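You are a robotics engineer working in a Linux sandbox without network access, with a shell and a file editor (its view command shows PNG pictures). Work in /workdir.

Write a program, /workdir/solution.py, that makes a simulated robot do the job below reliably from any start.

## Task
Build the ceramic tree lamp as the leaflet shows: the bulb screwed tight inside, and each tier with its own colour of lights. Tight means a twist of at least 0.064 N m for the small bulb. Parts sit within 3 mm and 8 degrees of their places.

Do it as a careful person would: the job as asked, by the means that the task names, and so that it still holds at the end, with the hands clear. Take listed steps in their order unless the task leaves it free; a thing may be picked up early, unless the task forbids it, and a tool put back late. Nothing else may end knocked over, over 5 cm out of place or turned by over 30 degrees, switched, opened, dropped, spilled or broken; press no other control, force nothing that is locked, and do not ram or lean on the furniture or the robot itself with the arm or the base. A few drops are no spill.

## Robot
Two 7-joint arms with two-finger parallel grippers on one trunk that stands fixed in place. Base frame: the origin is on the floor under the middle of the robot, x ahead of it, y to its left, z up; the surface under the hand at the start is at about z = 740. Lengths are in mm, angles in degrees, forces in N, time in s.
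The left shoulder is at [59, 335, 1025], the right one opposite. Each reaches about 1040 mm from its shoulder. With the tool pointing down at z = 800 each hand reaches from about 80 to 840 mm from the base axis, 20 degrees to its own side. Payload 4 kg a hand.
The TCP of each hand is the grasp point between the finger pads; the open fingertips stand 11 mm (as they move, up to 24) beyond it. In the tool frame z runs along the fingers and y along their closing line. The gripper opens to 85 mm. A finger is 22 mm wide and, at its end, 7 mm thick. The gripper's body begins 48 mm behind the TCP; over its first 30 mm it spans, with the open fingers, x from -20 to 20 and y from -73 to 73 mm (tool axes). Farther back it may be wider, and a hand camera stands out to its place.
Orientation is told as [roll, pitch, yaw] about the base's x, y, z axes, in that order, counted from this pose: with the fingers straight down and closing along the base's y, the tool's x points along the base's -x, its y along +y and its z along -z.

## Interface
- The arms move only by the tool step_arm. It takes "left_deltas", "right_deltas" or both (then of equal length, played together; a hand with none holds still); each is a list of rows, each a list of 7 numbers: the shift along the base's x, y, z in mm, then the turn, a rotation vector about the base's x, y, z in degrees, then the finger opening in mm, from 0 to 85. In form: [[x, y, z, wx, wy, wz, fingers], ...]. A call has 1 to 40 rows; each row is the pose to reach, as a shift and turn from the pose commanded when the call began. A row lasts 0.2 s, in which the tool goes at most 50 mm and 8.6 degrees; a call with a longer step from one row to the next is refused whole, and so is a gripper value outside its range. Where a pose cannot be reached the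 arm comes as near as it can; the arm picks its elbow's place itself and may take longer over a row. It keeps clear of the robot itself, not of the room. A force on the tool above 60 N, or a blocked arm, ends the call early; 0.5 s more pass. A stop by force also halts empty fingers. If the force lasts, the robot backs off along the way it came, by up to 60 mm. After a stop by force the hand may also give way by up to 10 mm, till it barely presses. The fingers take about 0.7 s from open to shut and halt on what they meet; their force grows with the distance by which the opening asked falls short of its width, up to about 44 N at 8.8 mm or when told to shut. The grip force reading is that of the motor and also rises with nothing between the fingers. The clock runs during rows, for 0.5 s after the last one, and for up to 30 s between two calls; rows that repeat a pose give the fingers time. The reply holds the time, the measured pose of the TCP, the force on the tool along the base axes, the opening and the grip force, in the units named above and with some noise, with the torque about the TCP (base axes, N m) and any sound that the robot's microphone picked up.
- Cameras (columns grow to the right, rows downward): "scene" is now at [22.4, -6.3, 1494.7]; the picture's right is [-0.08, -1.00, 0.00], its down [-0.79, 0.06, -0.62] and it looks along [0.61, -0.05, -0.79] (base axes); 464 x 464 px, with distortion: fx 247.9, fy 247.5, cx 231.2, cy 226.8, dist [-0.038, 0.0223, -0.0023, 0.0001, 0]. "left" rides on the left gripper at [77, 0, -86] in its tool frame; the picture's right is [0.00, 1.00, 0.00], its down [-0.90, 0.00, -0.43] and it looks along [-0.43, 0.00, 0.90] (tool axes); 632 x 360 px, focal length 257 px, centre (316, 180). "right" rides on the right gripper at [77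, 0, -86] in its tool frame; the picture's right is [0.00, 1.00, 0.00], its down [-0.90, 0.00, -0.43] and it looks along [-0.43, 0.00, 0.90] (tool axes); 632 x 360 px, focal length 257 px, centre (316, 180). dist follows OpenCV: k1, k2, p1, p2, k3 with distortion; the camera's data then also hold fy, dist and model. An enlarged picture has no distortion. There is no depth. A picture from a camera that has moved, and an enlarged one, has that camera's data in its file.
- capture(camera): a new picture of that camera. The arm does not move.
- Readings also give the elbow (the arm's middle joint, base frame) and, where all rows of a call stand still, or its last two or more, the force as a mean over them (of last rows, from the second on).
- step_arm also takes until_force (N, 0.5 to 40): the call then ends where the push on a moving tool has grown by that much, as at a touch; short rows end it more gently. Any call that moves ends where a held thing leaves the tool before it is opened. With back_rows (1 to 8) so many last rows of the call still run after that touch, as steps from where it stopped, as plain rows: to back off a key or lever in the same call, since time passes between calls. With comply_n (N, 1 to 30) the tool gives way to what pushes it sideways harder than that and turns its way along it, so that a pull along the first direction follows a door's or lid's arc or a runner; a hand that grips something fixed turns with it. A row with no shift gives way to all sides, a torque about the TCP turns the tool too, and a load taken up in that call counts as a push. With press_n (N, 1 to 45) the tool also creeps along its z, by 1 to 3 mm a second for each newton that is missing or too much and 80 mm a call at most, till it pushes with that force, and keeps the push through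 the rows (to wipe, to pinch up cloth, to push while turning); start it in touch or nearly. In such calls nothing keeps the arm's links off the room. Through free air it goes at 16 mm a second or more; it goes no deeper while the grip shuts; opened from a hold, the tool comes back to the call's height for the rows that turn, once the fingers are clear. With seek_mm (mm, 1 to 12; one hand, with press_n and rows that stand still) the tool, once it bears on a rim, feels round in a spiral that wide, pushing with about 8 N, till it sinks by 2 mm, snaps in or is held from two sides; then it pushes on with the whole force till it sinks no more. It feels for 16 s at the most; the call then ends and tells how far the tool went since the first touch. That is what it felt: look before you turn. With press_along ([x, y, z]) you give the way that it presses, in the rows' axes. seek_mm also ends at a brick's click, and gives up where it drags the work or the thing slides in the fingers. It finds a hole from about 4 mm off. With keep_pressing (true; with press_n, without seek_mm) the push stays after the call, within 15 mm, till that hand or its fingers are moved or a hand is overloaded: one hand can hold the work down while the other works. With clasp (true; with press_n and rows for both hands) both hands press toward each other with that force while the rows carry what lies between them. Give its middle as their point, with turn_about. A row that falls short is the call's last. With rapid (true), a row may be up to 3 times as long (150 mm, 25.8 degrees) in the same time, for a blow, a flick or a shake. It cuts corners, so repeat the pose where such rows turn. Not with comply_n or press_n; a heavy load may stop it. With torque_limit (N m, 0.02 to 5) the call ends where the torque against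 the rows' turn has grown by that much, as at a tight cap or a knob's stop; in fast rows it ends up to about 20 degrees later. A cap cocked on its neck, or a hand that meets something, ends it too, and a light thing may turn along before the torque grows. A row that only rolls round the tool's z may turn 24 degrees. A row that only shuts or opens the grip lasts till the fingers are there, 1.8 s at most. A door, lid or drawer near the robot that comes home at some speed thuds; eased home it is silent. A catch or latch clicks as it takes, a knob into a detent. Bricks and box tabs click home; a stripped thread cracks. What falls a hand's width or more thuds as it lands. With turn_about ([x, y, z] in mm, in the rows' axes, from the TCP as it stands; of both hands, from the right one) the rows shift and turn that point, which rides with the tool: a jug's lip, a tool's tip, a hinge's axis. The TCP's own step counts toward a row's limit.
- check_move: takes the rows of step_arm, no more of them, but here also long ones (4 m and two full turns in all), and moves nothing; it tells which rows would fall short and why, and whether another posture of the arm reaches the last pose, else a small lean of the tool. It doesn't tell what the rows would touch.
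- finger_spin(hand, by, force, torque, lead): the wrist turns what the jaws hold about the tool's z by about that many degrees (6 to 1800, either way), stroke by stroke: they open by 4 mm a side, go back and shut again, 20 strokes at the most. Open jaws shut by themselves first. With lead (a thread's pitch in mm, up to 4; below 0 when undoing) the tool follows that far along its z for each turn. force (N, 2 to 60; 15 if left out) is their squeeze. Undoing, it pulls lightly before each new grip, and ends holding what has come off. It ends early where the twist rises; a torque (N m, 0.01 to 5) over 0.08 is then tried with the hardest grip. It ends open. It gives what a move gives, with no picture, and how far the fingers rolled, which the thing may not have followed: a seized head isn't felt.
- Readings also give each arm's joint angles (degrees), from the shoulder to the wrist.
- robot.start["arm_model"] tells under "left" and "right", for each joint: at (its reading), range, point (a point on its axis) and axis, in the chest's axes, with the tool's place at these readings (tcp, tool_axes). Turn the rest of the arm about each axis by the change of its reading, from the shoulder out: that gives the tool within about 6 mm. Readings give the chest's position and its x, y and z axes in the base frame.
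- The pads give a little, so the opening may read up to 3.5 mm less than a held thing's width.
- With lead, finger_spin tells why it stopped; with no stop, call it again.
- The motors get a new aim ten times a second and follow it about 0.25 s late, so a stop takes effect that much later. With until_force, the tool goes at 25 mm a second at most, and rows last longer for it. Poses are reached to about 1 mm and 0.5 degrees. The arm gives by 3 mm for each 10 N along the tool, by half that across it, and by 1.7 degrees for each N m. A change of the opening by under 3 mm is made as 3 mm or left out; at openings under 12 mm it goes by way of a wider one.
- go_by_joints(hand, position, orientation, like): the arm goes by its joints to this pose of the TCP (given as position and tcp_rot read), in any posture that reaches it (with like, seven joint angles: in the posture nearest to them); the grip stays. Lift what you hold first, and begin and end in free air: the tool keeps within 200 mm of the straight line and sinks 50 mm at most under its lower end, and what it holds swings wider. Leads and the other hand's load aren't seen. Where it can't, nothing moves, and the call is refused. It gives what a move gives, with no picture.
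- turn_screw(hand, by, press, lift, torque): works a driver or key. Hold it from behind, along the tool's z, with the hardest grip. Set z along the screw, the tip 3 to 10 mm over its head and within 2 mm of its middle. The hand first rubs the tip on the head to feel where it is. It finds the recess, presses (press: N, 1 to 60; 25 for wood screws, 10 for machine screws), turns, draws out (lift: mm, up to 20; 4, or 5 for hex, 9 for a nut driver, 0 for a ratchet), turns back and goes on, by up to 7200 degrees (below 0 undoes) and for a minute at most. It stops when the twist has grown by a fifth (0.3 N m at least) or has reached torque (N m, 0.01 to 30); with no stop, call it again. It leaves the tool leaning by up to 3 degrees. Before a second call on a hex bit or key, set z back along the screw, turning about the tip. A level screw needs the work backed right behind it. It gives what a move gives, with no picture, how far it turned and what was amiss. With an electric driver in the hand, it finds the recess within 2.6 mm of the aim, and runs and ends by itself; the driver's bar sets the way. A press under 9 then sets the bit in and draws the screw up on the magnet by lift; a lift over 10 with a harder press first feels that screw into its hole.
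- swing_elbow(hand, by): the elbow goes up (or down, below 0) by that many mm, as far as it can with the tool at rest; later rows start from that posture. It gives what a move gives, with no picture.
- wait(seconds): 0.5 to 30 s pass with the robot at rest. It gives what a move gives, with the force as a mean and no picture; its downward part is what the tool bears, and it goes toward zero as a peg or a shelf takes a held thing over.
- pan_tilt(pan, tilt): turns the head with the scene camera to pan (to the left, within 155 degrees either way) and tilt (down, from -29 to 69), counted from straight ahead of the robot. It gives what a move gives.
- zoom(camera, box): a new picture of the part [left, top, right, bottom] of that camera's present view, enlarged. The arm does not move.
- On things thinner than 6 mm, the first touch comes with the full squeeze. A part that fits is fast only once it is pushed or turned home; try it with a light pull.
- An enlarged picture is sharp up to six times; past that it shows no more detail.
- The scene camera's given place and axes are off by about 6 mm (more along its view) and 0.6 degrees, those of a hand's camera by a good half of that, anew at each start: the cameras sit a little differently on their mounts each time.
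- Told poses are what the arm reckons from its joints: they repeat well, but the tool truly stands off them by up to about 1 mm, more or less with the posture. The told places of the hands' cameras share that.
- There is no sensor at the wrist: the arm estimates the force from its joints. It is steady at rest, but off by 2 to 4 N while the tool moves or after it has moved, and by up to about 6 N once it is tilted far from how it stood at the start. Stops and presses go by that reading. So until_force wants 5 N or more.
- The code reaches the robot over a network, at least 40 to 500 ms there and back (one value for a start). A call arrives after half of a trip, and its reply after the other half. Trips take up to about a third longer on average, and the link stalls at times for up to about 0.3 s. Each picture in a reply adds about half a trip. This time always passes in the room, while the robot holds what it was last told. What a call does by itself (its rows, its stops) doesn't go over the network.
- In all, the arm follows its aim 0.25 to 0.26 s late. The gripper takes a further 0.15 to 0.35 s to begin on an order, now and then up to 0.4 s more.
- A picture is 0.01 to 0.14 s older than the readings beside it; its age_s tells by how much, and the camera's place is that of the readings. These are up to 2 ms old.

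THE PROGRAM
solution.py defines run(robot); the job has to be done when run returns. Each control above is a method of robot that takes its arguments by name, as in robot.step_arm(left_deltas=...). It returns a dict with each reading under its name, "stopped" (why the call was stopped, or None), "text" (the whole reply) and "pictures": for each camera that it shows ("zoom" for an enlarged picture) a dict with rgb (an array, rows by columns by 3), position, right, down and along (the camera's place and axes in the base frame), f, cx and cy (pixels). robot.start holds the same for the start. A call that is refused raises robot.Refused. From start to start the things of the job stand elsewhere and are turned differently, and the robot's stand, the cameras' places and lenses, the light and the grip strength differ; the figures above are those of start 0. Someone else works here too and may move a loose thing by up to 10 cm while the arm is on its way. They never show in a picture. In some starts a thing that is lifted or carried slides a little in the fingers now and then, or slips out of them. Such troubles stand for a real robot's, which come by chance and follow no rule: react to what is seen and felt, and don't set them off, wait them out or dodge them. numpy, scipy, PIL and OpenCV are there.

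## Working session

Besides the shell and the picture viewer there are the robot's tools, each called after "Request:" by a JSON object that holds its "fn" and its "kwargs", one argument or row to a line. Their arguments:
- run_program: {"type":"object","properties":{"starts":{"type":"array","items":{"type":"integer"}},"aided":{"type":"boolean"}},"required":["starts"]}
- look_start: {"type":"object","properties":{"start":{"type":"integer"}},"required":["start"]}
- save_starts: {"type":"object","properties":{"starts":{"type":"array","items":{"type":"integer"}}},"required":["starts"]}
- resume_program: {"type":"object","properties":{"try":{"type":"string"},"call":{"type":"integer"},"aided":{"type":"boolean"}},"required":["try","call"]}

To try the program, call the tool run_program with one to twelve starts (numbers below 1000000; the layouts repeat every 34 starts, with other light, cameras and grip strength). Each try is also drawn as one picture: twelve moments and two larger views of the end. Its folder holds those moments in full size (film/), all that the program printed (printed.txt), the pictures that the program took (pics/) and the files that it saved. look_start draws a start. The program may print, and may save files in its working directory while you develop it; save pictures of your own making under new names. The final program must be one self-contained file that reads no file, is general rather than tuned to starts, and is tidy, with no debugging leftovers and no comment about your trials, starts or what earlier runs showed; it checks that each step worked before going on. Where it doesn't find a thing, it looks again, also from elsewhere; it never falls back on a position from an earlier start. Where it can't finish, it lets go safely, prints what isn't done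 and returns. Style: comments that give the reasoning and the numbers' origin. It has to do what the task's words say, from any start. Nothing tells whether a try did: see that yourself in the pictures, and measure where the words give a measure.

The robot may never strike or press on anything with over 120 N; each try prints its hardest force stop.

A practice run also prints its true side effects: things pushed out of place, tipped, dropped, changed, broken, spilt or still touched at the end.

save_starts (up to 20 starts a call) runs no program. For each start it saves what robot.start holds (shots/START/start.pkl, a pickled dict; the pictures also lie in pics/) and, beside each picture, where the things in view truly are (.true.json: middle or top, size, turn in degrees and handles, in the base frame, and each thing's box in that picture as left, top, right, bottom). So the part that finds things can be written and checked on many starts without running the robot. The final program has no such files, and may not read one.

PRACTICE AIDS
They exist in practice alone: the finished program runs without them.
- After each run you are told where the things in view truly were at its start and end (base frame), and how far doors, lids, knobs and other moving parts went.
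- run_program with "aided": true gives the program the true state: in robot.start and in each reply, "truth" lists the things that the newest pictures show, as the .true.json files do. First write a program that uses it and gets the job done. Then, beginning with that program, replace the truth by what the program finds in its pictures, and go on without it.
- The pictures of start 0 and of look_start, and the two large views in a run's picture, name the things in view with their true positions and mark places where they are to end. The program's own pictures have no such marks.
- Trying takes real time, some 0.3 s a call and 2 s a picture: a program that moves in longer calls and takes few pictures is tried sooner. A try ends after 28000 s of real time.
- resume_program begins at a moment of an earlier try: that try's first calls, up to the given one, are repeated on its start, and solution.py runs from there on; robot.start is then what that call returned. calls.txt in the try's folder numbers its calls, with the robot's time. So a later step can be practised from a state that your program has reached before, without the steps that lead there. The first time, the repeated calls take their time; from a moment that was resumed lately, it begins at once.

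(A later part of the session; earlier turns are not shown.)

```bash
cd /workdir; ls dev dev/src; wc -l dev/src/* solution.py
```

```text
dev:
P9.pkl
_res.py
build.sh
bulbviews.pkl
cl.sh
dbg.py
dig.sh
drop.py
drop1.py
drop2.py
e1.py
e10.py
e11.py
e2.py
e3.py
e4.py
e5.py
e50.py
e51.py
e52.py
e53.py
e54.py
e55.py
e56.py
e57.py
e58.py
e59.py
e6.py
e60.py
e61.py
e62.py
e63.py
e64.py
e65.py
e66.py
e67.py
e68.py
e69.py
e7.py
e70.py
e71.py
e72.py
e73.py
e74.py
e75.py
e76.py
e77.py
e78.py
e8.py
e9.py
ed.py
ends.py
final_041.py
last_dev_solution.py
lay0.pkl
lay11.pkl
lay2.pkl
lay3.pkl
lay33.pkl
lay49.pkl
lay56.pkl
lay9.pkl
lib0.py
lobes.py
mont.py
mos.py
p.py
res.sh
sheet.py
sheet0.png
sheet1.png
sheet2.png
slides.py
sr.py
src
stats.py
stop1.py
sum.py
sw.pkl
t1.py
t10.py
t11.py
t12.py
t13.py
t14.py
t15.py
t16.py
t17.py
t18.py
t19.py
t2.py
t20.py
t21.py
t22.py
t23.py
t24.py
t25.py
t3.py
t30.py
t31.py
t32.py
t33.py
t34.py
t35.py
t36.py
t37.py
t38.py
t39.py
t4.py
t40.py
t41.py
t42.py
t43.py
t44.py
t45.py
t5.py
t50.py
t51.py
t52.py
t53.py
t54.py
t55.py
t56.py
t57.py
t58.py
t59.py
t6.py
t60.py
t61.py
t62.py
t63.py
t64.py
t65.py
t66.py
t67.py
t68.py
t69.py
t7.py
t70.py
t71.py
t72.py
t73.py
t74.py
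t75.py
t76.py
t8.py
t80.py
t81.py
t82.py
t83.py
t84.py
t85.py
t86.py
t87.py
t88.py
t89.py
t9.py
t90.py
t91.py
t92.py
u.py
v.py
z.png
z2.png

dev/src:
a_head.py
b_view.py
c_arm.py
d_parts.py
e_find.py
f_room.py
g_bench.py
h_plan.py
i_hands.py
j_put.py
k_build.py
   123 dev/src/a_head.py
   266 dev/src/b_view.py
   223 dev/src/c_arm.py
   126 dev/src/d_parts.py
   284 dev/src/e_find.py
   111 dev/src/f_room.py
   272 dev/src/g_bench.py
   154 dev/src/h_plan.py
   164 dev/src/i_hands.py
   225 dev/src/j_put.py
   342 dev/src/k_build.py
  2245 solution.py
  4535 total
```

```bash
cd /workdir/dev; cat src/e_find.py
```

```text
# ---------------------------------------------------------------- finding things in a picture

def find_tray(view, near):
    """The tray by its twelve holes.  The wide hole for the bulb tells its ends apart."""
    def wide_hole(pose):
        hole, rim = (view.sample(view.pale, pose(TRAY_BULB_HOLE + circle(r))[None]).mean() for r in (4, 14))
        return 3 * max(0.0, 1 - hole / max(rim, 1))

    pose, holes = find_pattern(view, standing((*near[:2], TRAY_TOP)), 450, TRAY_HOLE, TRAY_HOLES, wide_hole)
    return pose if len(holes) >= 5 else None


def find_leaflet(view):
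    """The leaflet's corners (foot left, foot right, top right, top left), or None.  It is the white patch with
    the most green drawn on it.  Its stand and other white things may touch it in the picture, so of the patch's
    straight edges those four are taken that best make a sheet of 420 by 300 which leans back by 30 degrees."""
    def sheet_from(edges):
        (top, _), *rest, (foot, _) = sorted(edges, key=lambda edge: edge[1][1])
        left, right = (line for line, _ in sorted(rest, key=lambda edge: edge[1][0]))
        uv = np.cross([foot, foot, top, top], [left, right, right, left])
        if np.abs(uv[:, 2]).min() < 0.3:                # edges that are nearly parallel make no corner
            return math.inf, None
        uv = uv[:, :2] / uv[:, 2:]
        feet, rays = view.at_height(uv[:2], TABLE), view.rays(uv)
        sheet = Frame(feet.mean(0), about('z', bearing(feet[1] - feet[0])) @ about('x', -30))
        corners = view.camera.p + rays * ((sheet.p - view.camera.p) @ sheet.R[:, 1] / (rays @ sheet.R[:, 1]))[:, None]
        return np.abs(corners - sheet([(-210, 0, 0), (210, 0, 0), (210, 0, 300), (-210, 0, 300)])).max(), corners

    white, green = view.mask('white'), view.mask('green')
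    outlines, _ = cv2.findContours(white, cv2.RETR_EXTERNAL, cv2.CHAIN_APPROX_NONE)
    outlines = [o for o in outlines if cv2.contourArea(o) > 0.02 * white.size]
    if not outlines:
        return None
    points = max(outlines, key=lambda o: green[cv2.drawContours(0 * white, [o], 0, 1, cv2.FILLED) > 0].sum())
    points, edges = np.c_[points[:, 0], np.ones(len(points))], []
    while len(edges) < 8 and len(points) > 80:          # the longest straight runs
        lines = np.cross(points[::10], np.roll(points, -60, 0)[::10])
        lines /= np.maximum(np.hypot(*lines[:, :2].T), 1e-9)[:, None]
        on = np.abs(lines @ points.T) < 2.5
        run = points[on[on.sum(1).argmax()], :2]
        du, dv, u, v = cv2.fitLine(run.astype(np.float32), cv2.DIST_HUBER, 0, 0.01, 0.01)[:, 0]
        line = np.array([dv, -du, du * v - dv * u])
        edges.append((line, run.mean(0)))
        points = points[np.abs(points @ line) > 8]
    amiss, corners = min(map(sheet_from, itertools.combinations(edges, 4)), key=lambda fit: fit[0], default=(math.inf, None))
    globals()['AMISS'] = amiss  #D
    return corners if amiss < 25 else None


def read_colours(view, corners):
    """The colours of the lights for the large, medium and small tier.  The leaflet has a heading
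    and three rows of four steps; steps 4, 6 and 8 show the new lights in their upper half."""
    def amount(colour, step):
        row, column = divmod(step - 1, 4)
        across, down = np.meshgrid(0.02 + 0.24 * (column + np.linspace(0.1, 0.98, 80)),
                                   0.105 + 0.29 * (row + np.linspace(0, 0.6, 50)))
        points = corners[3] + across[..., None] * (corners[2] - corners[3]) + down[..., None] * (corners[0] - corners[3])
        return int(view.sample(masks[colour], points).sum())

    masks = {colour: view.mask(colour) for colour in LIGHTS}
    return max(itertools.permutations(LIGHTS), key=lambda order: sum(map(amount, order, (4, 6, 8))))


def fit_on_level(view, mask, thing):
    """Fits a part's outline by sliding and turning it on its level.  Returns the part and the overlap."""
    pose, pivot = thing.pose, thing.middle
    turns = thing.kind == 'star' or thing.lying
    pieces = thing.shape.pieces[:3] if thing.kind in TIERS else thing.shape.pieces
    if thing.kind in ('star', 'bulb', *LIGHTS) and not thing.lying and pose.p[2] > TABLE + 4:
        pieces = pieces[1:]                             # its stem or thread is in a hole

    def pose_of(x):
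        R = about('z', x[2] if turns else 0)
        return Frame(pivot + (x[0], x[1], 0) + R @ (pose.p - pivot), R @ pose.R)

    pose, overlap = fit_outline(view, mask, pieces, pose_of, np.array([15.0, 15.0, 30.0][:3 if turns else 2]))
    return Thing(thing.kind, pose), overlap


def identify(view, mask, uv, kinds, tray):
    """Which of these kinds of part shows at a pixel, and how it rests on the table or the tray.
    Returns the part and how well its outline overlaps the mask."""
    def resting(kind, R, level):
        shape = SHAPES[kind]
        foot = level - (np.vstack(shape.pieces) @ R[2]).min()
        offset = R[:, 2] * shape.height * (0.6 if kind in ('star', *LIGHTS) else 0.4 if kind in TIERS else 0.5)
        return Thing(kind, Frame(view.at_height(uv, foot + offset[2]) - offset, R))

    def trial(kind, R):
        thing = resting(kind, R, TABLE)
        over_tray = resting(kind, R, TRAY_TOP - STEM * (not thing.lying))
        if kind in ('star', 'bulb', *LIGHTS) and np.all(np.abs(tray.inverse()(over_tray.middle)[:2]) < (185, 40)):
            thing = over_tray
        return fit_on_level(view, mask, thing)

    upright = [trial(kind, about('z', tray.yaw + way)) for kind in kinds if kind != 'bulb'
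               for way in ((0, 60, 120) if kind == 'star' else (0,))]
    thing, overlap = max(upright, key=lambda fit: fit[1], default=(None, 0.0))
    if thing and thing.kind == 'star' and norm(tray(TRAY_STAR_HOLE) - thing.pose(STEM * UP)) < 10:
        return Thing('star', standing(tray(TRAY_STAR_HOLE) - STEM * UP, thing.pose.yaw)), max(overlap, 0.7)
    if overlap < 0.85:
        fallen = [trial(kind, about('z', way) @ SHAPES[kind].fallen) for kind in kinds
                  if SHAPES[kind].fallen is not None for way in range(0, 360, 60)]
        other, better = max(fallen, key=lambda fit: fit[1], default=(None, 0.0))
        if better > overlap + 0.08:
            return other, better
    return thing, overlap


def fit_tier(view, kind, near, within):
    """A level tier by the holes of its sockets."""
    pattern = SHAPES[kind].holes
    pose, _ = find_pattern(view, standing(near.p + pattern[0, 2] * UP), SHAPES[kind].radius + within, HOLE,
                           pattern, lambda pose: 1 - norm(pose.p - near.p) / within)
    if pose is None or norm(pose.p - near.p) > within:
        return None
    return standing(pose.p, near.yaw + wrap(pose.yaw - near.yaw, 90))


def crossings(rays):
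    """The points over the table where lines of sight, (eye, way) each, from two places pass within 5 of each other."""
    points = []
    for (eye, way), (other_eye, other_way) in itertools.combinations(rays, 2):
        if angle_between(way, other_way) > 8:
            far, other_far = np.linalg.lstsq(np.c_[way, -other_way], other_eye - eye, rcond=None)[0]
            point = eye + far * way
            fresh = all(norm(point - other) > 3 for other in points)
            if fresh and norm(other_eye + other_far * other_way - point) < 5 and far > 80 and point[2] > TABLE + 8:
                points.append(point)
    return points


def fit_tier_in_space(views, whites, greens, kind, near):
    """A tier that may stand high or aslant, or None.  Its white sockets are where lines of
    sight cross, three of them give its pose, and it has to be green or white all over in every view."""
    rays = [(view.camera.p, unit(spot - view.camera.p)) for view, white in zip(views, whites) for z in (near[2], TABLE + 20)
            for spot in dark_spots(view, np.float32(255 * (white != 1)), standing((*near[:2], z)), 220, 7.5)]
    shape, points, fits = SHAPES[kind], crossings(rays), []
    marks = shape.sockets - 4 * UP                      # the middle of what shows of a socket
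    side = norm(marks[0] - marks[1])

    def support(pose):
        return sum(math.exp(-(np.linalg.norm(np.cross(pose(marks) - eye, way), axis=1).min() / 4) ** 2) for eye, way in rays)

    def bare(view, white, green, skin):
        u, v = view.project(skin[view.shows(skin)]).astype(int).T
        return np.sum(white[v, u] + green[v, u] == 0) / max(len(u), 1)

    for corner in points:
        for a, b in itertools.permutations([point for point in points if abs(norm(point - corner) - side) < 9], 2):
            if abs(norm(a - b) - side * math.sqrt(2)) < 11:
                R = Rotation.align_vectors([a - corner, b - corner], marks[[0, 2]] - marks[1])[0].as_matrix()
                pose = Frame((a + b) / 2 - R @ marks.mean(0), R)
                amiss = max(bare(*masked, pose(shape.skin[::5])) for masked in zip(views, whites, greens))
                if pose.tilt < 80 and amiss < 0.25:
                    fits.append((support(pose) * (1 - 2 * amiss) / len(views), pose))
    score, pose = max(fits, key=lambda fit: fit[0], default=(0, None))
    if score < 2.4:                                     # each socket in sight counts up to 2
        return None
    pose, holes = fit_by_holes(views, Thing(kind, pose), np.eye(3), np.array([3.0, 3, 3, 4, 4, 4]))
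    return pose if holes >= 2 else None


def fit_base(view, near, within):
    """The base by its dark socket or, with the bulb in that, by its rim."""
    top = find_hole(view, standing(near.p + 46 * UP), SOCKET, within)
    if top is not None:
        return turn_of_base(view, standing(top - 46 * UP, near.yaw))
    rim = fit_ring(view, standing(near.p + 20 * UP), 60.5, dark_inside=False)
    return None if rim is None else turn_of_base(view, standing(rim - 20 * UP, near.yaw))


def turn_of_base(view, near):
    """The base's pose with its turn set right, but for quarter turns, by the faint edges of its square boss."""
    top = near.p + 46 * UP
    along, out = np.meshgrid(np.linspace(-17, 17, 35), np.arange(18, 28, 0.4))
    side = np.stack([out, along, 0 * out], -1)

    def edges(yaw):
        levels = [view.sample(view.pale, standing(top, yaw + 90 * k)(side)) for k in range(4)]
        return sum(np.abs(np.median(level[2:] - level[:-2], axis=1)).max() for level in levels)

    yaws = np.arange(-45, 45)
    scores = np.array([edges(near.yaw + yaw) for yaw in yaws])
    peak = np.maximum(scores - (scores.max() + np.median(scores)) / 2, 0)
    return standing(near.p, near.yaw + np.angle(peak @ np.exp(4j * np.radians(yaws)), deg=True) / 4)


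def fit_tip(view, near, within):
    """The tip by the hole in its white cap.  Eight lobes give its turn but for 45 degrees; the square
    recess underneath lies as the square in that hole does, which has green slivers along its sides."""
    top = find_hole(view, standing(near.p + 42 * UP), CAP_HOLE, within)
    if top is None:
        return None
    ways = circle(1, count=96)

    def wave(image, middle, radii, count):
        ring = view.sample(image, middle + ways * radii[:, None, None]).mean(0)
        return np.angle(ring @ (ways[:, :2] @ (1, 1j)) ** count, deg=True) / count

    r, g, _ = view.channels
    lobes = wave((view.mask('green') == 1).astype(np.float32), top - 39 * UP, np.linspace(22, 28, 13), 8)
    square = wave((g - r) / (g + r + 30), top - 0.5 * UP, np.linspace(2.8, 3.8, 6), 4)
    return standing(top - 42 * UP, near.yaw + wrap(square + wrap(lobes - square, 45) - near.yaw, 90))


def fit_exactly(view, thing, within):
    """A part's pose by its holes or else by its edges, or None.  A light's colour is guide enough.
    Shade may hide half of the bulb from its mask, so that is looked for widely and either way round."""
    def slide(pose, along, across, turn):
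        axes = about('z', bearing(pose.R[:, 2]) if thing.lying else pose.yaw)
        ranges = [(-along, along), (-across, across), *[(0, 0)] * 3, (-turn, turn)]
        return fit_by_edges(view, Thing(thing.kind, pose), axes, ranges)

    if thing.kind in ('bulb', 'star'):
        pose = thing.pose
        if thing.kind == 'bulb':
            ends = (nudged(thing, np.eye(3), np.array([0, 0, 0, 0, 0, turn])) for turn in (0, 180))
            pose = max((slide(end, 15, 4.5, 8) for end in ends), key=lambda fit: fit[1])[0]
        pose, fit = slide(pose, 6, 2.4, 4)
        return pose if fit > 0.47 else None
    if thing.kind in LIGHTS:
        return None
    if thing.kind in TIERS:
        return fit_tier(view, thing.kind, thing.pose, within)
    return (fit_base if thing.kind == 'base' else fit_tip)(view, thing.pose, within)


def shows_switch(view, side):
    """Whether the base has its black switch on this frame's x axis; None if that wall faces away.
    The switch is a fifth as bright as the wall beside it; both may show a little off their places."""
    def wall(radius, angles):
        return side(np.array([[radius * heading(angle) + z * UP for angle in angles] for z in (8, 9, 10, 11)]))

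    def level(points):
        return np.median(view.sample(view.pale, points))

    switch, beside = range(-4, 4), (-17, -15, -13, 11, 13, 15)
    if unit(view.camera.p - side((62, 0, 9))) @ side.R[:, 0] < 0.1 or not view.shows(wall(62, beside)).all():
        return None
    return any(level(wall(radius, switch)) < 0.45 * level(wall(radius, beside)) for radius in np.linspace(59, 65, 5))


def nudged(thing, axes, x):
    """The part's pose, shifted along the axes by x[:3] and turned about them, at its grip, by x[3:]."""
    pivot, R = thing.pose(thing.shape.grip * UP), turned(axes @ x[3:])
    return Frame(pivot + axes @ x[:3] + R @ (thing.pose.p - pivot), R @ thing.pose.R)


def fit_by_holes(views, thing, axes, spread):
    """Nudges a tier or the tip, by about `spread`, onto its holes, which a picture gives to
    about 0.25.  Returns the pose and how many holes were seen."""
    found = [(view, hole, view.project(seen)) for view in views for hole in thing.shape.holes
             if (seen := find_hole(view, thing.pose * Frame(hole), thing.shape.bore, 8)) is not None]

    def misses(x):
        pose = nudged(thing, axes, x)
        off = [(view.project(pose(hole)) - uv) / view.scale(pose(hole)) for view, hole, uv in found]
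        return np.r_[np.ravel(off) / 0.25, x / spread]

    return nudged(thing, axes, least_squares(misses, np.zeros(6), loss='soft_l1').x), len(found)


def fit_by_edges(view, thing, axes, ranges):
    """Nudges a small part within the six ranges till its outline lies on the picture's edges: these parts
    mirror what is round them, so their colour is no exact guide.  Returns the pose and the fit, 0 to 1."""
    x = np.zeros(6)
    coarse = [np.arange(low, high + 0.01, step) for (low, high), step in zip(ranges, (0.3, 0.3, 0.3, 2, 2, 2))]
    fine = [np.linspace(-0.75, 0.75, 7) * (steps[1] - steps[0]) if len(steps) > 1 else [0] for steps in coarse]
    for steps in (coarse, fine):
        pose = nudged(thing, axes, x)
        points, normals = contour(view, Thing(thing.kind, pose).pieces, 0.7)
        seen = view.shows(points)
        if seen.sum() < 20:
            return thing.pose, 0.0
        points, normals = pose.inverse()(points[seen]), normals[seen]
        shifts, turns = (x[i:i + 3] + np.array(list(itertools.product(*steps[i:i + 3]))) for i in (0, 3))
        fits = np.array([edge_strength(view, nudged(thing, axes, np.r_[0, 0, 0, turn])(points)
                                       + (shifts @ axes.T)[:, None], normals) for turn in turns])
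        # Parts seldom turn in the fingers, so a turn has to fit plainly better.
        i, j = np.unravel_index((fits - 0.02 * np.abs(turns).sum(1, keepdims=True)).argmax(), fits.shape)
        x = np.r_[shifts[j], turns[i]]
    return nudged(thing, axes, x), float(fits[i, j])
```

```bash
cd /workdir/dev; cat src/g_bench.py
```

```text
# ---------------------------------------------------------------- the bench: what is where

HEAD_HEIGHT = 1495.0                # of the scene camera, from the task
COLOURS = ('green', 'white', *LIGHTS)


class Bench:
    """The robot at its table, and what it knows of the things there."""

    def __init__(self, robot):
        self.link = Link(robot)
        self.arms = [Arm(self.link, side) for side in ('left', 'right')]
        self.busy = None                    # the arm that is out over the table
        self.head_fix, self.head_white = Frame(), white_of(robot.start['pictures']['scene']['rgb'])
        self.centre = None                  # rough middle of the parts
        self.tray = self.leaflet = self.wood = None
        self.colours = None                 # of the lights, for each tier from the bottom up
        self.table = None                   # the sides of the area that is surely table
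        self.backdrop = np.zeros((0, 3))    # points of the leaflet and of what stands behind it
        self.hazard = np.zeros((0, 3))      # points round the lamp while a lost tier may be leaning on it
        self.loose, self.tree = [], []

    def obstacles(self, *without):
        skins = [thing.skin for thing in (self.tray, *self.loose, *self.tree) if thing not in without]
        return np.vstack([self.backdrop, self.hazard, *skins])

    # ---- moving

    def parking(self, arm):
        """Beside the table and out of the head's sight."""
        way = bearing(self.centre) + 50 * arm.sign
        return tool_pose(arm.shoulder + 310 * heading(way) - 15 * UP, way, -20)

    def park(self):
        arm, self.busy = self.busy, None
        if arm:
            try:
                arm.follow(route(arm, self.parking(arm), self.obstacles()))
            except Trouble:
                self.busy = arm
                raise
            arm.straighten()

    def travel(self, arm, goal):
        """Only one arm is over the table at a time, so they never meet."""
        if self.busy is not arm:
            self.park()
            self.busy = arm
        arm.follow(route(arm, goal, self.obstacles()))
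        arm.raise_elbow()

    # ---- the head's view

    def overview(self):
        """One large picture of the table, put together from nine enlarged ones, 330 wide each."""
        self.park()
        whole = View(self.link.call('capture', camera='scene')['pictures']['scene'])
        middle, side = whole.project(self.centre + 50 * UP), int(330 * whole.scale(self.centre))
        tiles = []
        for offset in itertools.product((0, -1, 1), repeat=2):
            corner = np.round(middle + (np.array(offset) - 0.5) * side).astype(int)
            box = [int(v) for v in (*(corner - 2), *(corner + side + 2))]
            tiles.append(self.link.call('zoom', camera='scene', box=box)['pictures']['zoom'])
        first, width = tiles[0], len(tiles[0]['rgb'])
        margin = int(0.9 * width)
        blank = np.zeros((width + 2 * margin, width + 2 * margin, 3), np.uint8)
        large = View(dict(first, rgb=blank, cx=first['cx'] + margin, cy=first['cy'] + margin),
                     self.head_fix, self.head_white)
        for tile in map(View, tiles[::-1]):
            ratio = large.f / tile.f
            cv2.warpAffine(tile.rgb, np.c_[ratio * np.eye(2), large.middle - ratio * tile.middle],
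                           tuple(large.size), large.rgb, borderMode=cv2.BORDER_TRANSPARENT)
        return large

    def head_look(self, points):
        """A picture by the head, enlarged to these points."""
        self.park()
        uv = View(self.link.call('capture', camera='scene')['pictures']['scene'], self.head_fix).project(points)
        box = [int(v) for v in (*(uv.min(0) - 8), *(uv.max(0) + 8))]
        return View(self.link.call('zoom', camera='scene', box=box)['pictures']['zoom'], self.head_fix, self.head_white)

    def clear_the_view(self):
        """Finds the table by the green parts, and takes the arms out of the way."""
        picture = self.link.robot.start['pictures']['scene']
        for pan in (0, -50, 50, None):
            view = View(picture, white=self.head_white)
            r, g, b = view.channels
            green = view.at_height(np.argwhere((g > 1.45 * r) & (g > 1.15 * b) & (g > 25))[:, ::-1], TABLE + 25)
            green = green[np.hypot(*green[:, :2].T) < 1000]     # what is farther is out of reach
            if len(green) > 30:
                break
            if pan is None:
                raise Trouble('no green parts are in sight')
            self.link.call('pan_tilt', pan=pan, tilt=45)
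            picture = self.link.call('capture', camera='scene')['pictures']['scene']
        self.centre = green.mean(0)
        for arm in self.arms:
            arm.unwind(TABLE + 340)
            arm.go(self.parking(arm))
            arm.straighten()

    def take_stock(self, aside):
        """Finds all things, with the head turned to the table or by `aside` past it, and calibrates the cameras."""
        self.link.call('pan_tilt', pan=bearing(self.centre) + aside,
                       tilt=math.degrees(math.atan2(HEAD_HEIGHT - TABLE - 60, norm(self.centre[:2]))))
        self.head_fix = Frame()
        view = self.overview()
        self.take_in(view)
        self.calibrate(min(self.arms, key=lambda arm: abs(norm(arm.shoulder - self.tray.pose.p) - 500)))
        self.calibrate_head(view)
        self.take_in(view)
        feet = np.vstack([self.leaflet[:2], *self.tray.pieces, *(thing.pose.p for thing in self.loose)])
        self.table = ConvexHull(feet[:, :2]).equations

    def take_in(self, view):
        """Takes all things from the head's picture."""
        tray, sheet = find_tray(view, self.centre), find_leaflet(view)
        if tray is None or sheet is None:
            raise Trouble('the tray or the leaflet is not in sight')
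        self.tray = Thing('tray', tray)
        self.wood = view.tint(plane_grid(tray, 36, 3)) / view.white      # a colour card for the hands' cameras
        self.colours = read_colours(view, sheet)
        rear = standing(sheet[:2].mean(0), bearing(sheet[1] - sheet[0]))
        self.leaflet = np.vstack([sheet, sheet[:2] + 300 * rear.R[:, 1]])    # it stands like a tent
        # Jars stand behind the leaflet's line, partly hidden: that whole end of the table is kept clear of.
        self.backdrop = np.vstack([skin_of([np.vstack([sheet, sheet + 10 * rear.R[:, 1]])], 12),
                                   rear(skin_of([block(-380, 380, 50, 200, 0, 130)], 20))])
        self.loose = []
        self.survey(view)

    def calibrate_head(self, view):
        """The head's camera may be 20 off at the table; the tray, as the hand measured it, sets it right."""
        rough = find_tray(view, self.centre)
        holes = [(find_hole(view, standing(rough(hole)), TRAY_HOLE, 5), self.tray.pose(hole)) for hole in TRAY_HOLES]
        seen, true = np.array([pair for pair in holes if pair[0] is not None]).transpose(1, 0, 2)
        uv = view.project(seen)

        def misses(x):
            view.camera = view.told * Frame(x[:3], turned(x[3:]))
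            return np.r_[(view.project(true) - uv).ravel() / 0.4, x / (5, 5, 8, 0.6, 0.6, 0.6)]

        x = least_squares(misses, np.zeros(6)).x
        self.head_fix = Frame(x[:3], turned(x[3:]))
        view.camera = view.told * self.head_fix

    def mask_for(self, view, colour, thing=None):
        """The colour's mask, unknown where the leaflet, other known parts of that
        colour, or parts in front of the thing may be what the picture shows."""
        mask = view.mask(colour)
        if colour == 'green':           # glints and the white sockets belong to the green parts
            closed = cv2.morphologyEx(np.uint8(mask == 1), cv2.MORPH_CLOSE, np.ones((5, 5), np.uint8))
            mask[(filled(closed) > 0) & (mask == 0)] = 1
        view.paint(mask, [self.leaflet], UNKNOWN, wider=0.01 * view.f)
        for other in (*self.loose, *self.tree):
            if other is thing or (other.middle - view.camera.p) @ view.camera.R[:, 2] < 40:
                continue
            alike = other.shape.colour == colour or (colour == 'white' and other.shape.colour == 'green')
            if alike or (thing and norm(other.middle - view.camera.p) < norm(thing.middle - view.camera.p)):
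                cover = np.zeros_like(mask)
                view.paint(cover, other.pieces, 1, wider=3 * alike * view.scale(other.middle))
                mask[(cover > 0) & (alike | (mask == 0))] = UNKNOWN
        return mask

    def is_gone(self, view, thing):
        """Whether the picture plainly shows that the thing is not where it was."""
        outline = np.zeros_like(view.hidden)
        view.paint(outline, thing.pieces, 1)
        if not outline.any() or view.shows(thing.skin).mean() < 0.6:
            return False
        seen = self.mask_for(view, thing.shape.colour, thing)[outline > 0]
        return np.mean(seen == 0) > 0.7

    def strangers(self, view, colour, kinds):
        """The parts that explain those patches of a colour which no known part does, the best fits first."""
        mask, found = self.mask_for(view, colour), []
        for blob in blobs(np.uint8(mask == 1), 20):
            middle = view.at_height(blob.mean(0), TABLE + 20)
            area = len(blob) / view.scale(middle) ** 2
            x, y, _ = self.tray.pose.inverse()(middle)
            if {'green': 700, 'white': 350}.get(colour, 70) < area < 25000 and abs(x) < 450 and -200 < y < 380:
                fitting = [kind for kind in kinds if SHAPES[kind].colour == colour
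                           and 0.3 < area / (SHAPES[kind].radius * SHAPES[kind].height) < 7]
                alone = np.where(mask == UNKNOWN, mask, 0)
                alone[blob[:, 1], blob[:, 0]] = 1
                thing, overlap = identify(view, alone, blob.mean(0), fitting, self.tray.pose)
                if overlap > 0.55 and view.shows(thing.skin).mean() > 0.7:
                    found.append((overlap, thing))
        return [thing for _, thing in sorted(found, key=lambda fit: -fit[0])]

    def discover(self, view):
        """Adds the missing parts that a picture shows."""
        for colour in COLOURS:
            for thing in self.strangers(view, colour, [kind for kind in STOCK if self.missing(kind)]):
                inside = (thing.kind in TIERS and self.tree         # no tier can stand level within the base's rim
                          and norm(thing.pose.p - self.tree[0].pose.p) < 45 + thing.shape.radius)
                if self.missing(thing.kind) and not inside:
                    if thing.shape.holes is not None or thing.kind in ('base', 'bulb'):
                        thing.pose = fit_exactly(view, thing, 15) or thing.pose
                    self.loose.append(thing)
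        if not any(map(self.missing, TIERS)):
            self.hazard = np.zeros((0, 3))

    def survey(self, view):
        """Lists the loose parts anew.  Those that don't show stay as they were, unless their place is plainly
        empty.  So do those that have fallen, which from this one side may look as if they stood."""
        known = self.loose
        self.loose = [thing for thing in known if thing.aslant or thing.pose.p[2] > TRAY_TOP + 14
                      or thing.lying and not self.is_gone(view, thing)]
        self.discover(view)
        for thing in known:
            found = any(other.kind == thing.kind and norm(other.middle - thing.middle) < 20 for other in self.loose)
            if self.missing(thing.kind) and not found and not self.is_gone(view, thing):
                self.loose.append(thing)
        rec('over', None, view, self, self.loose + self.tree, len(self.loose))  #D

    def missing(self, kind):
        """How many parts of this kind are not accounted for."""
        loads = [arm.load for arm in self.arms if arm.load]
        return STOCK[kind] - sum(thing.kind == kind for thing in (*self.loose, *self.tree, *loads))

    # ---- the hands' cameras

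    def calibration_poses(self, arm):
        """Seven poses from which the hand sees the tray, as unlike as can be.  The first shows the most of it."""
        def holes_seen(pose):
            seen = arm.camera(pose).inverse()(holes)
            return np.all(np.abs(seen[:, :2] / seen[:, 2:] + (0, 0.2)) < (1.05, 0.38), axis=1).sum()

        holes, points, out = self.tray.pose(TRAY_HOLES), self.obstacles(), arm.outward(self.tray.pose.p)
        poses = [arm.pose_to_see(self.tray.pose((x, 0, 0)), distance, out + turn, lean) for distance in (200, 150, 250)
                 for lean in (15, 0, 35, -20) for turn in range(-120, 121, 30) for x in (0, -60, 60)]
        poses = [pose for pose in poses if holes_seen(pose) >= 7 and is_free(arm, pose, points, 25, slack=5)]
        chosen = sorted(poses, key=holes_seen, reverse=True)[:1]
        while 0 < len(chosen) < 7:
            chosen.append(max(poses, key=lambda pose: min(
                norm(pose.R - other.R) + norm(pose.R[:, 2] - other.R[:, 2]) + norm(pose.p - other.p) / 200 for other in chosen)))
        return chosen[:1] + sorted(chosen[1:], key=lambda pose: wrap(attitude(pose)[0] - out))

    def calibrate(self, arm):
        """Finds where the hand's camera truly sits and how the arm sags, by looking at the tray's holes from several sides."""
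        rough, white, sightings = self.tray.pose, None, []
        for pose in self.calibration_poses(arm):
            try:
                self.travel(arm, pose)
            except NoWay:
                continue
            arm.rest()
            view = arm.look(rough(TRAY_HOLES * 1.2))
            seen, holes = find_pattern(view, rough, 170, TRAY_HOLE, TRAY_HOLES,
                                       lambda trial: 1 - norm(trial.p - rough.p) / 20 - norm(trial.R - rough.R) * 5)
            if len(holes) >= 4 and norm(seen.p - rough.p) < 40:
                sightings += [(view, number, view.project(hole)) for number, hole in holes.items()]
                if white is None:
                    rough, white = seen, view.tint(plane_grid(seen, 36, 3)) / self.wood
        if len({view for view, _, _ in sightings}) < 3:
            raise Trouble(f'the {arm.side} camera could not be calibrated')

        def misses(x):
            fix, tray = Frame(x[:3], turned(x[3:6])), standing(rough.p + x[6:9], rough.yaw + x[9])
            for view, _, _ in sightings:
                view.camera = view.told * fix
            off = [(view.project(tray(TRAY_HOLES[k])) - uv) / view.scale(tray.p) for view, k, uv in sightings]
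            return np.r_[np.ravel(off) / 0.5, x[:6] / (3, 3, 5, 0.4, 0.4, 0.4), (tray.p[2] - TRAY_TOP) / 0.7]

        x = least_squares(misses, np.zeros(10), loss='soft_l1').x
        sag = (rough.p[2] + x[8] - TRAY_TOP) * UP       # where the tray seems high, the arm is lower than it reckons
        self.tray.pose = standing(rough.p + x[6:9] - sag, rough.yaw + x[9])
        arm.fix, arm.white = Frame(x[:3], turned(x[3:6])), white
        arm.sag, arm.aim = arm.sag + sag, arm.aim.shifted(-sag)
        print('calibration', arm.side, x.round(2), (self.tray.pose.p + sag).round(2), len(sightings), np.std(misses(x)[:-7]) * 0.5)  #D
```

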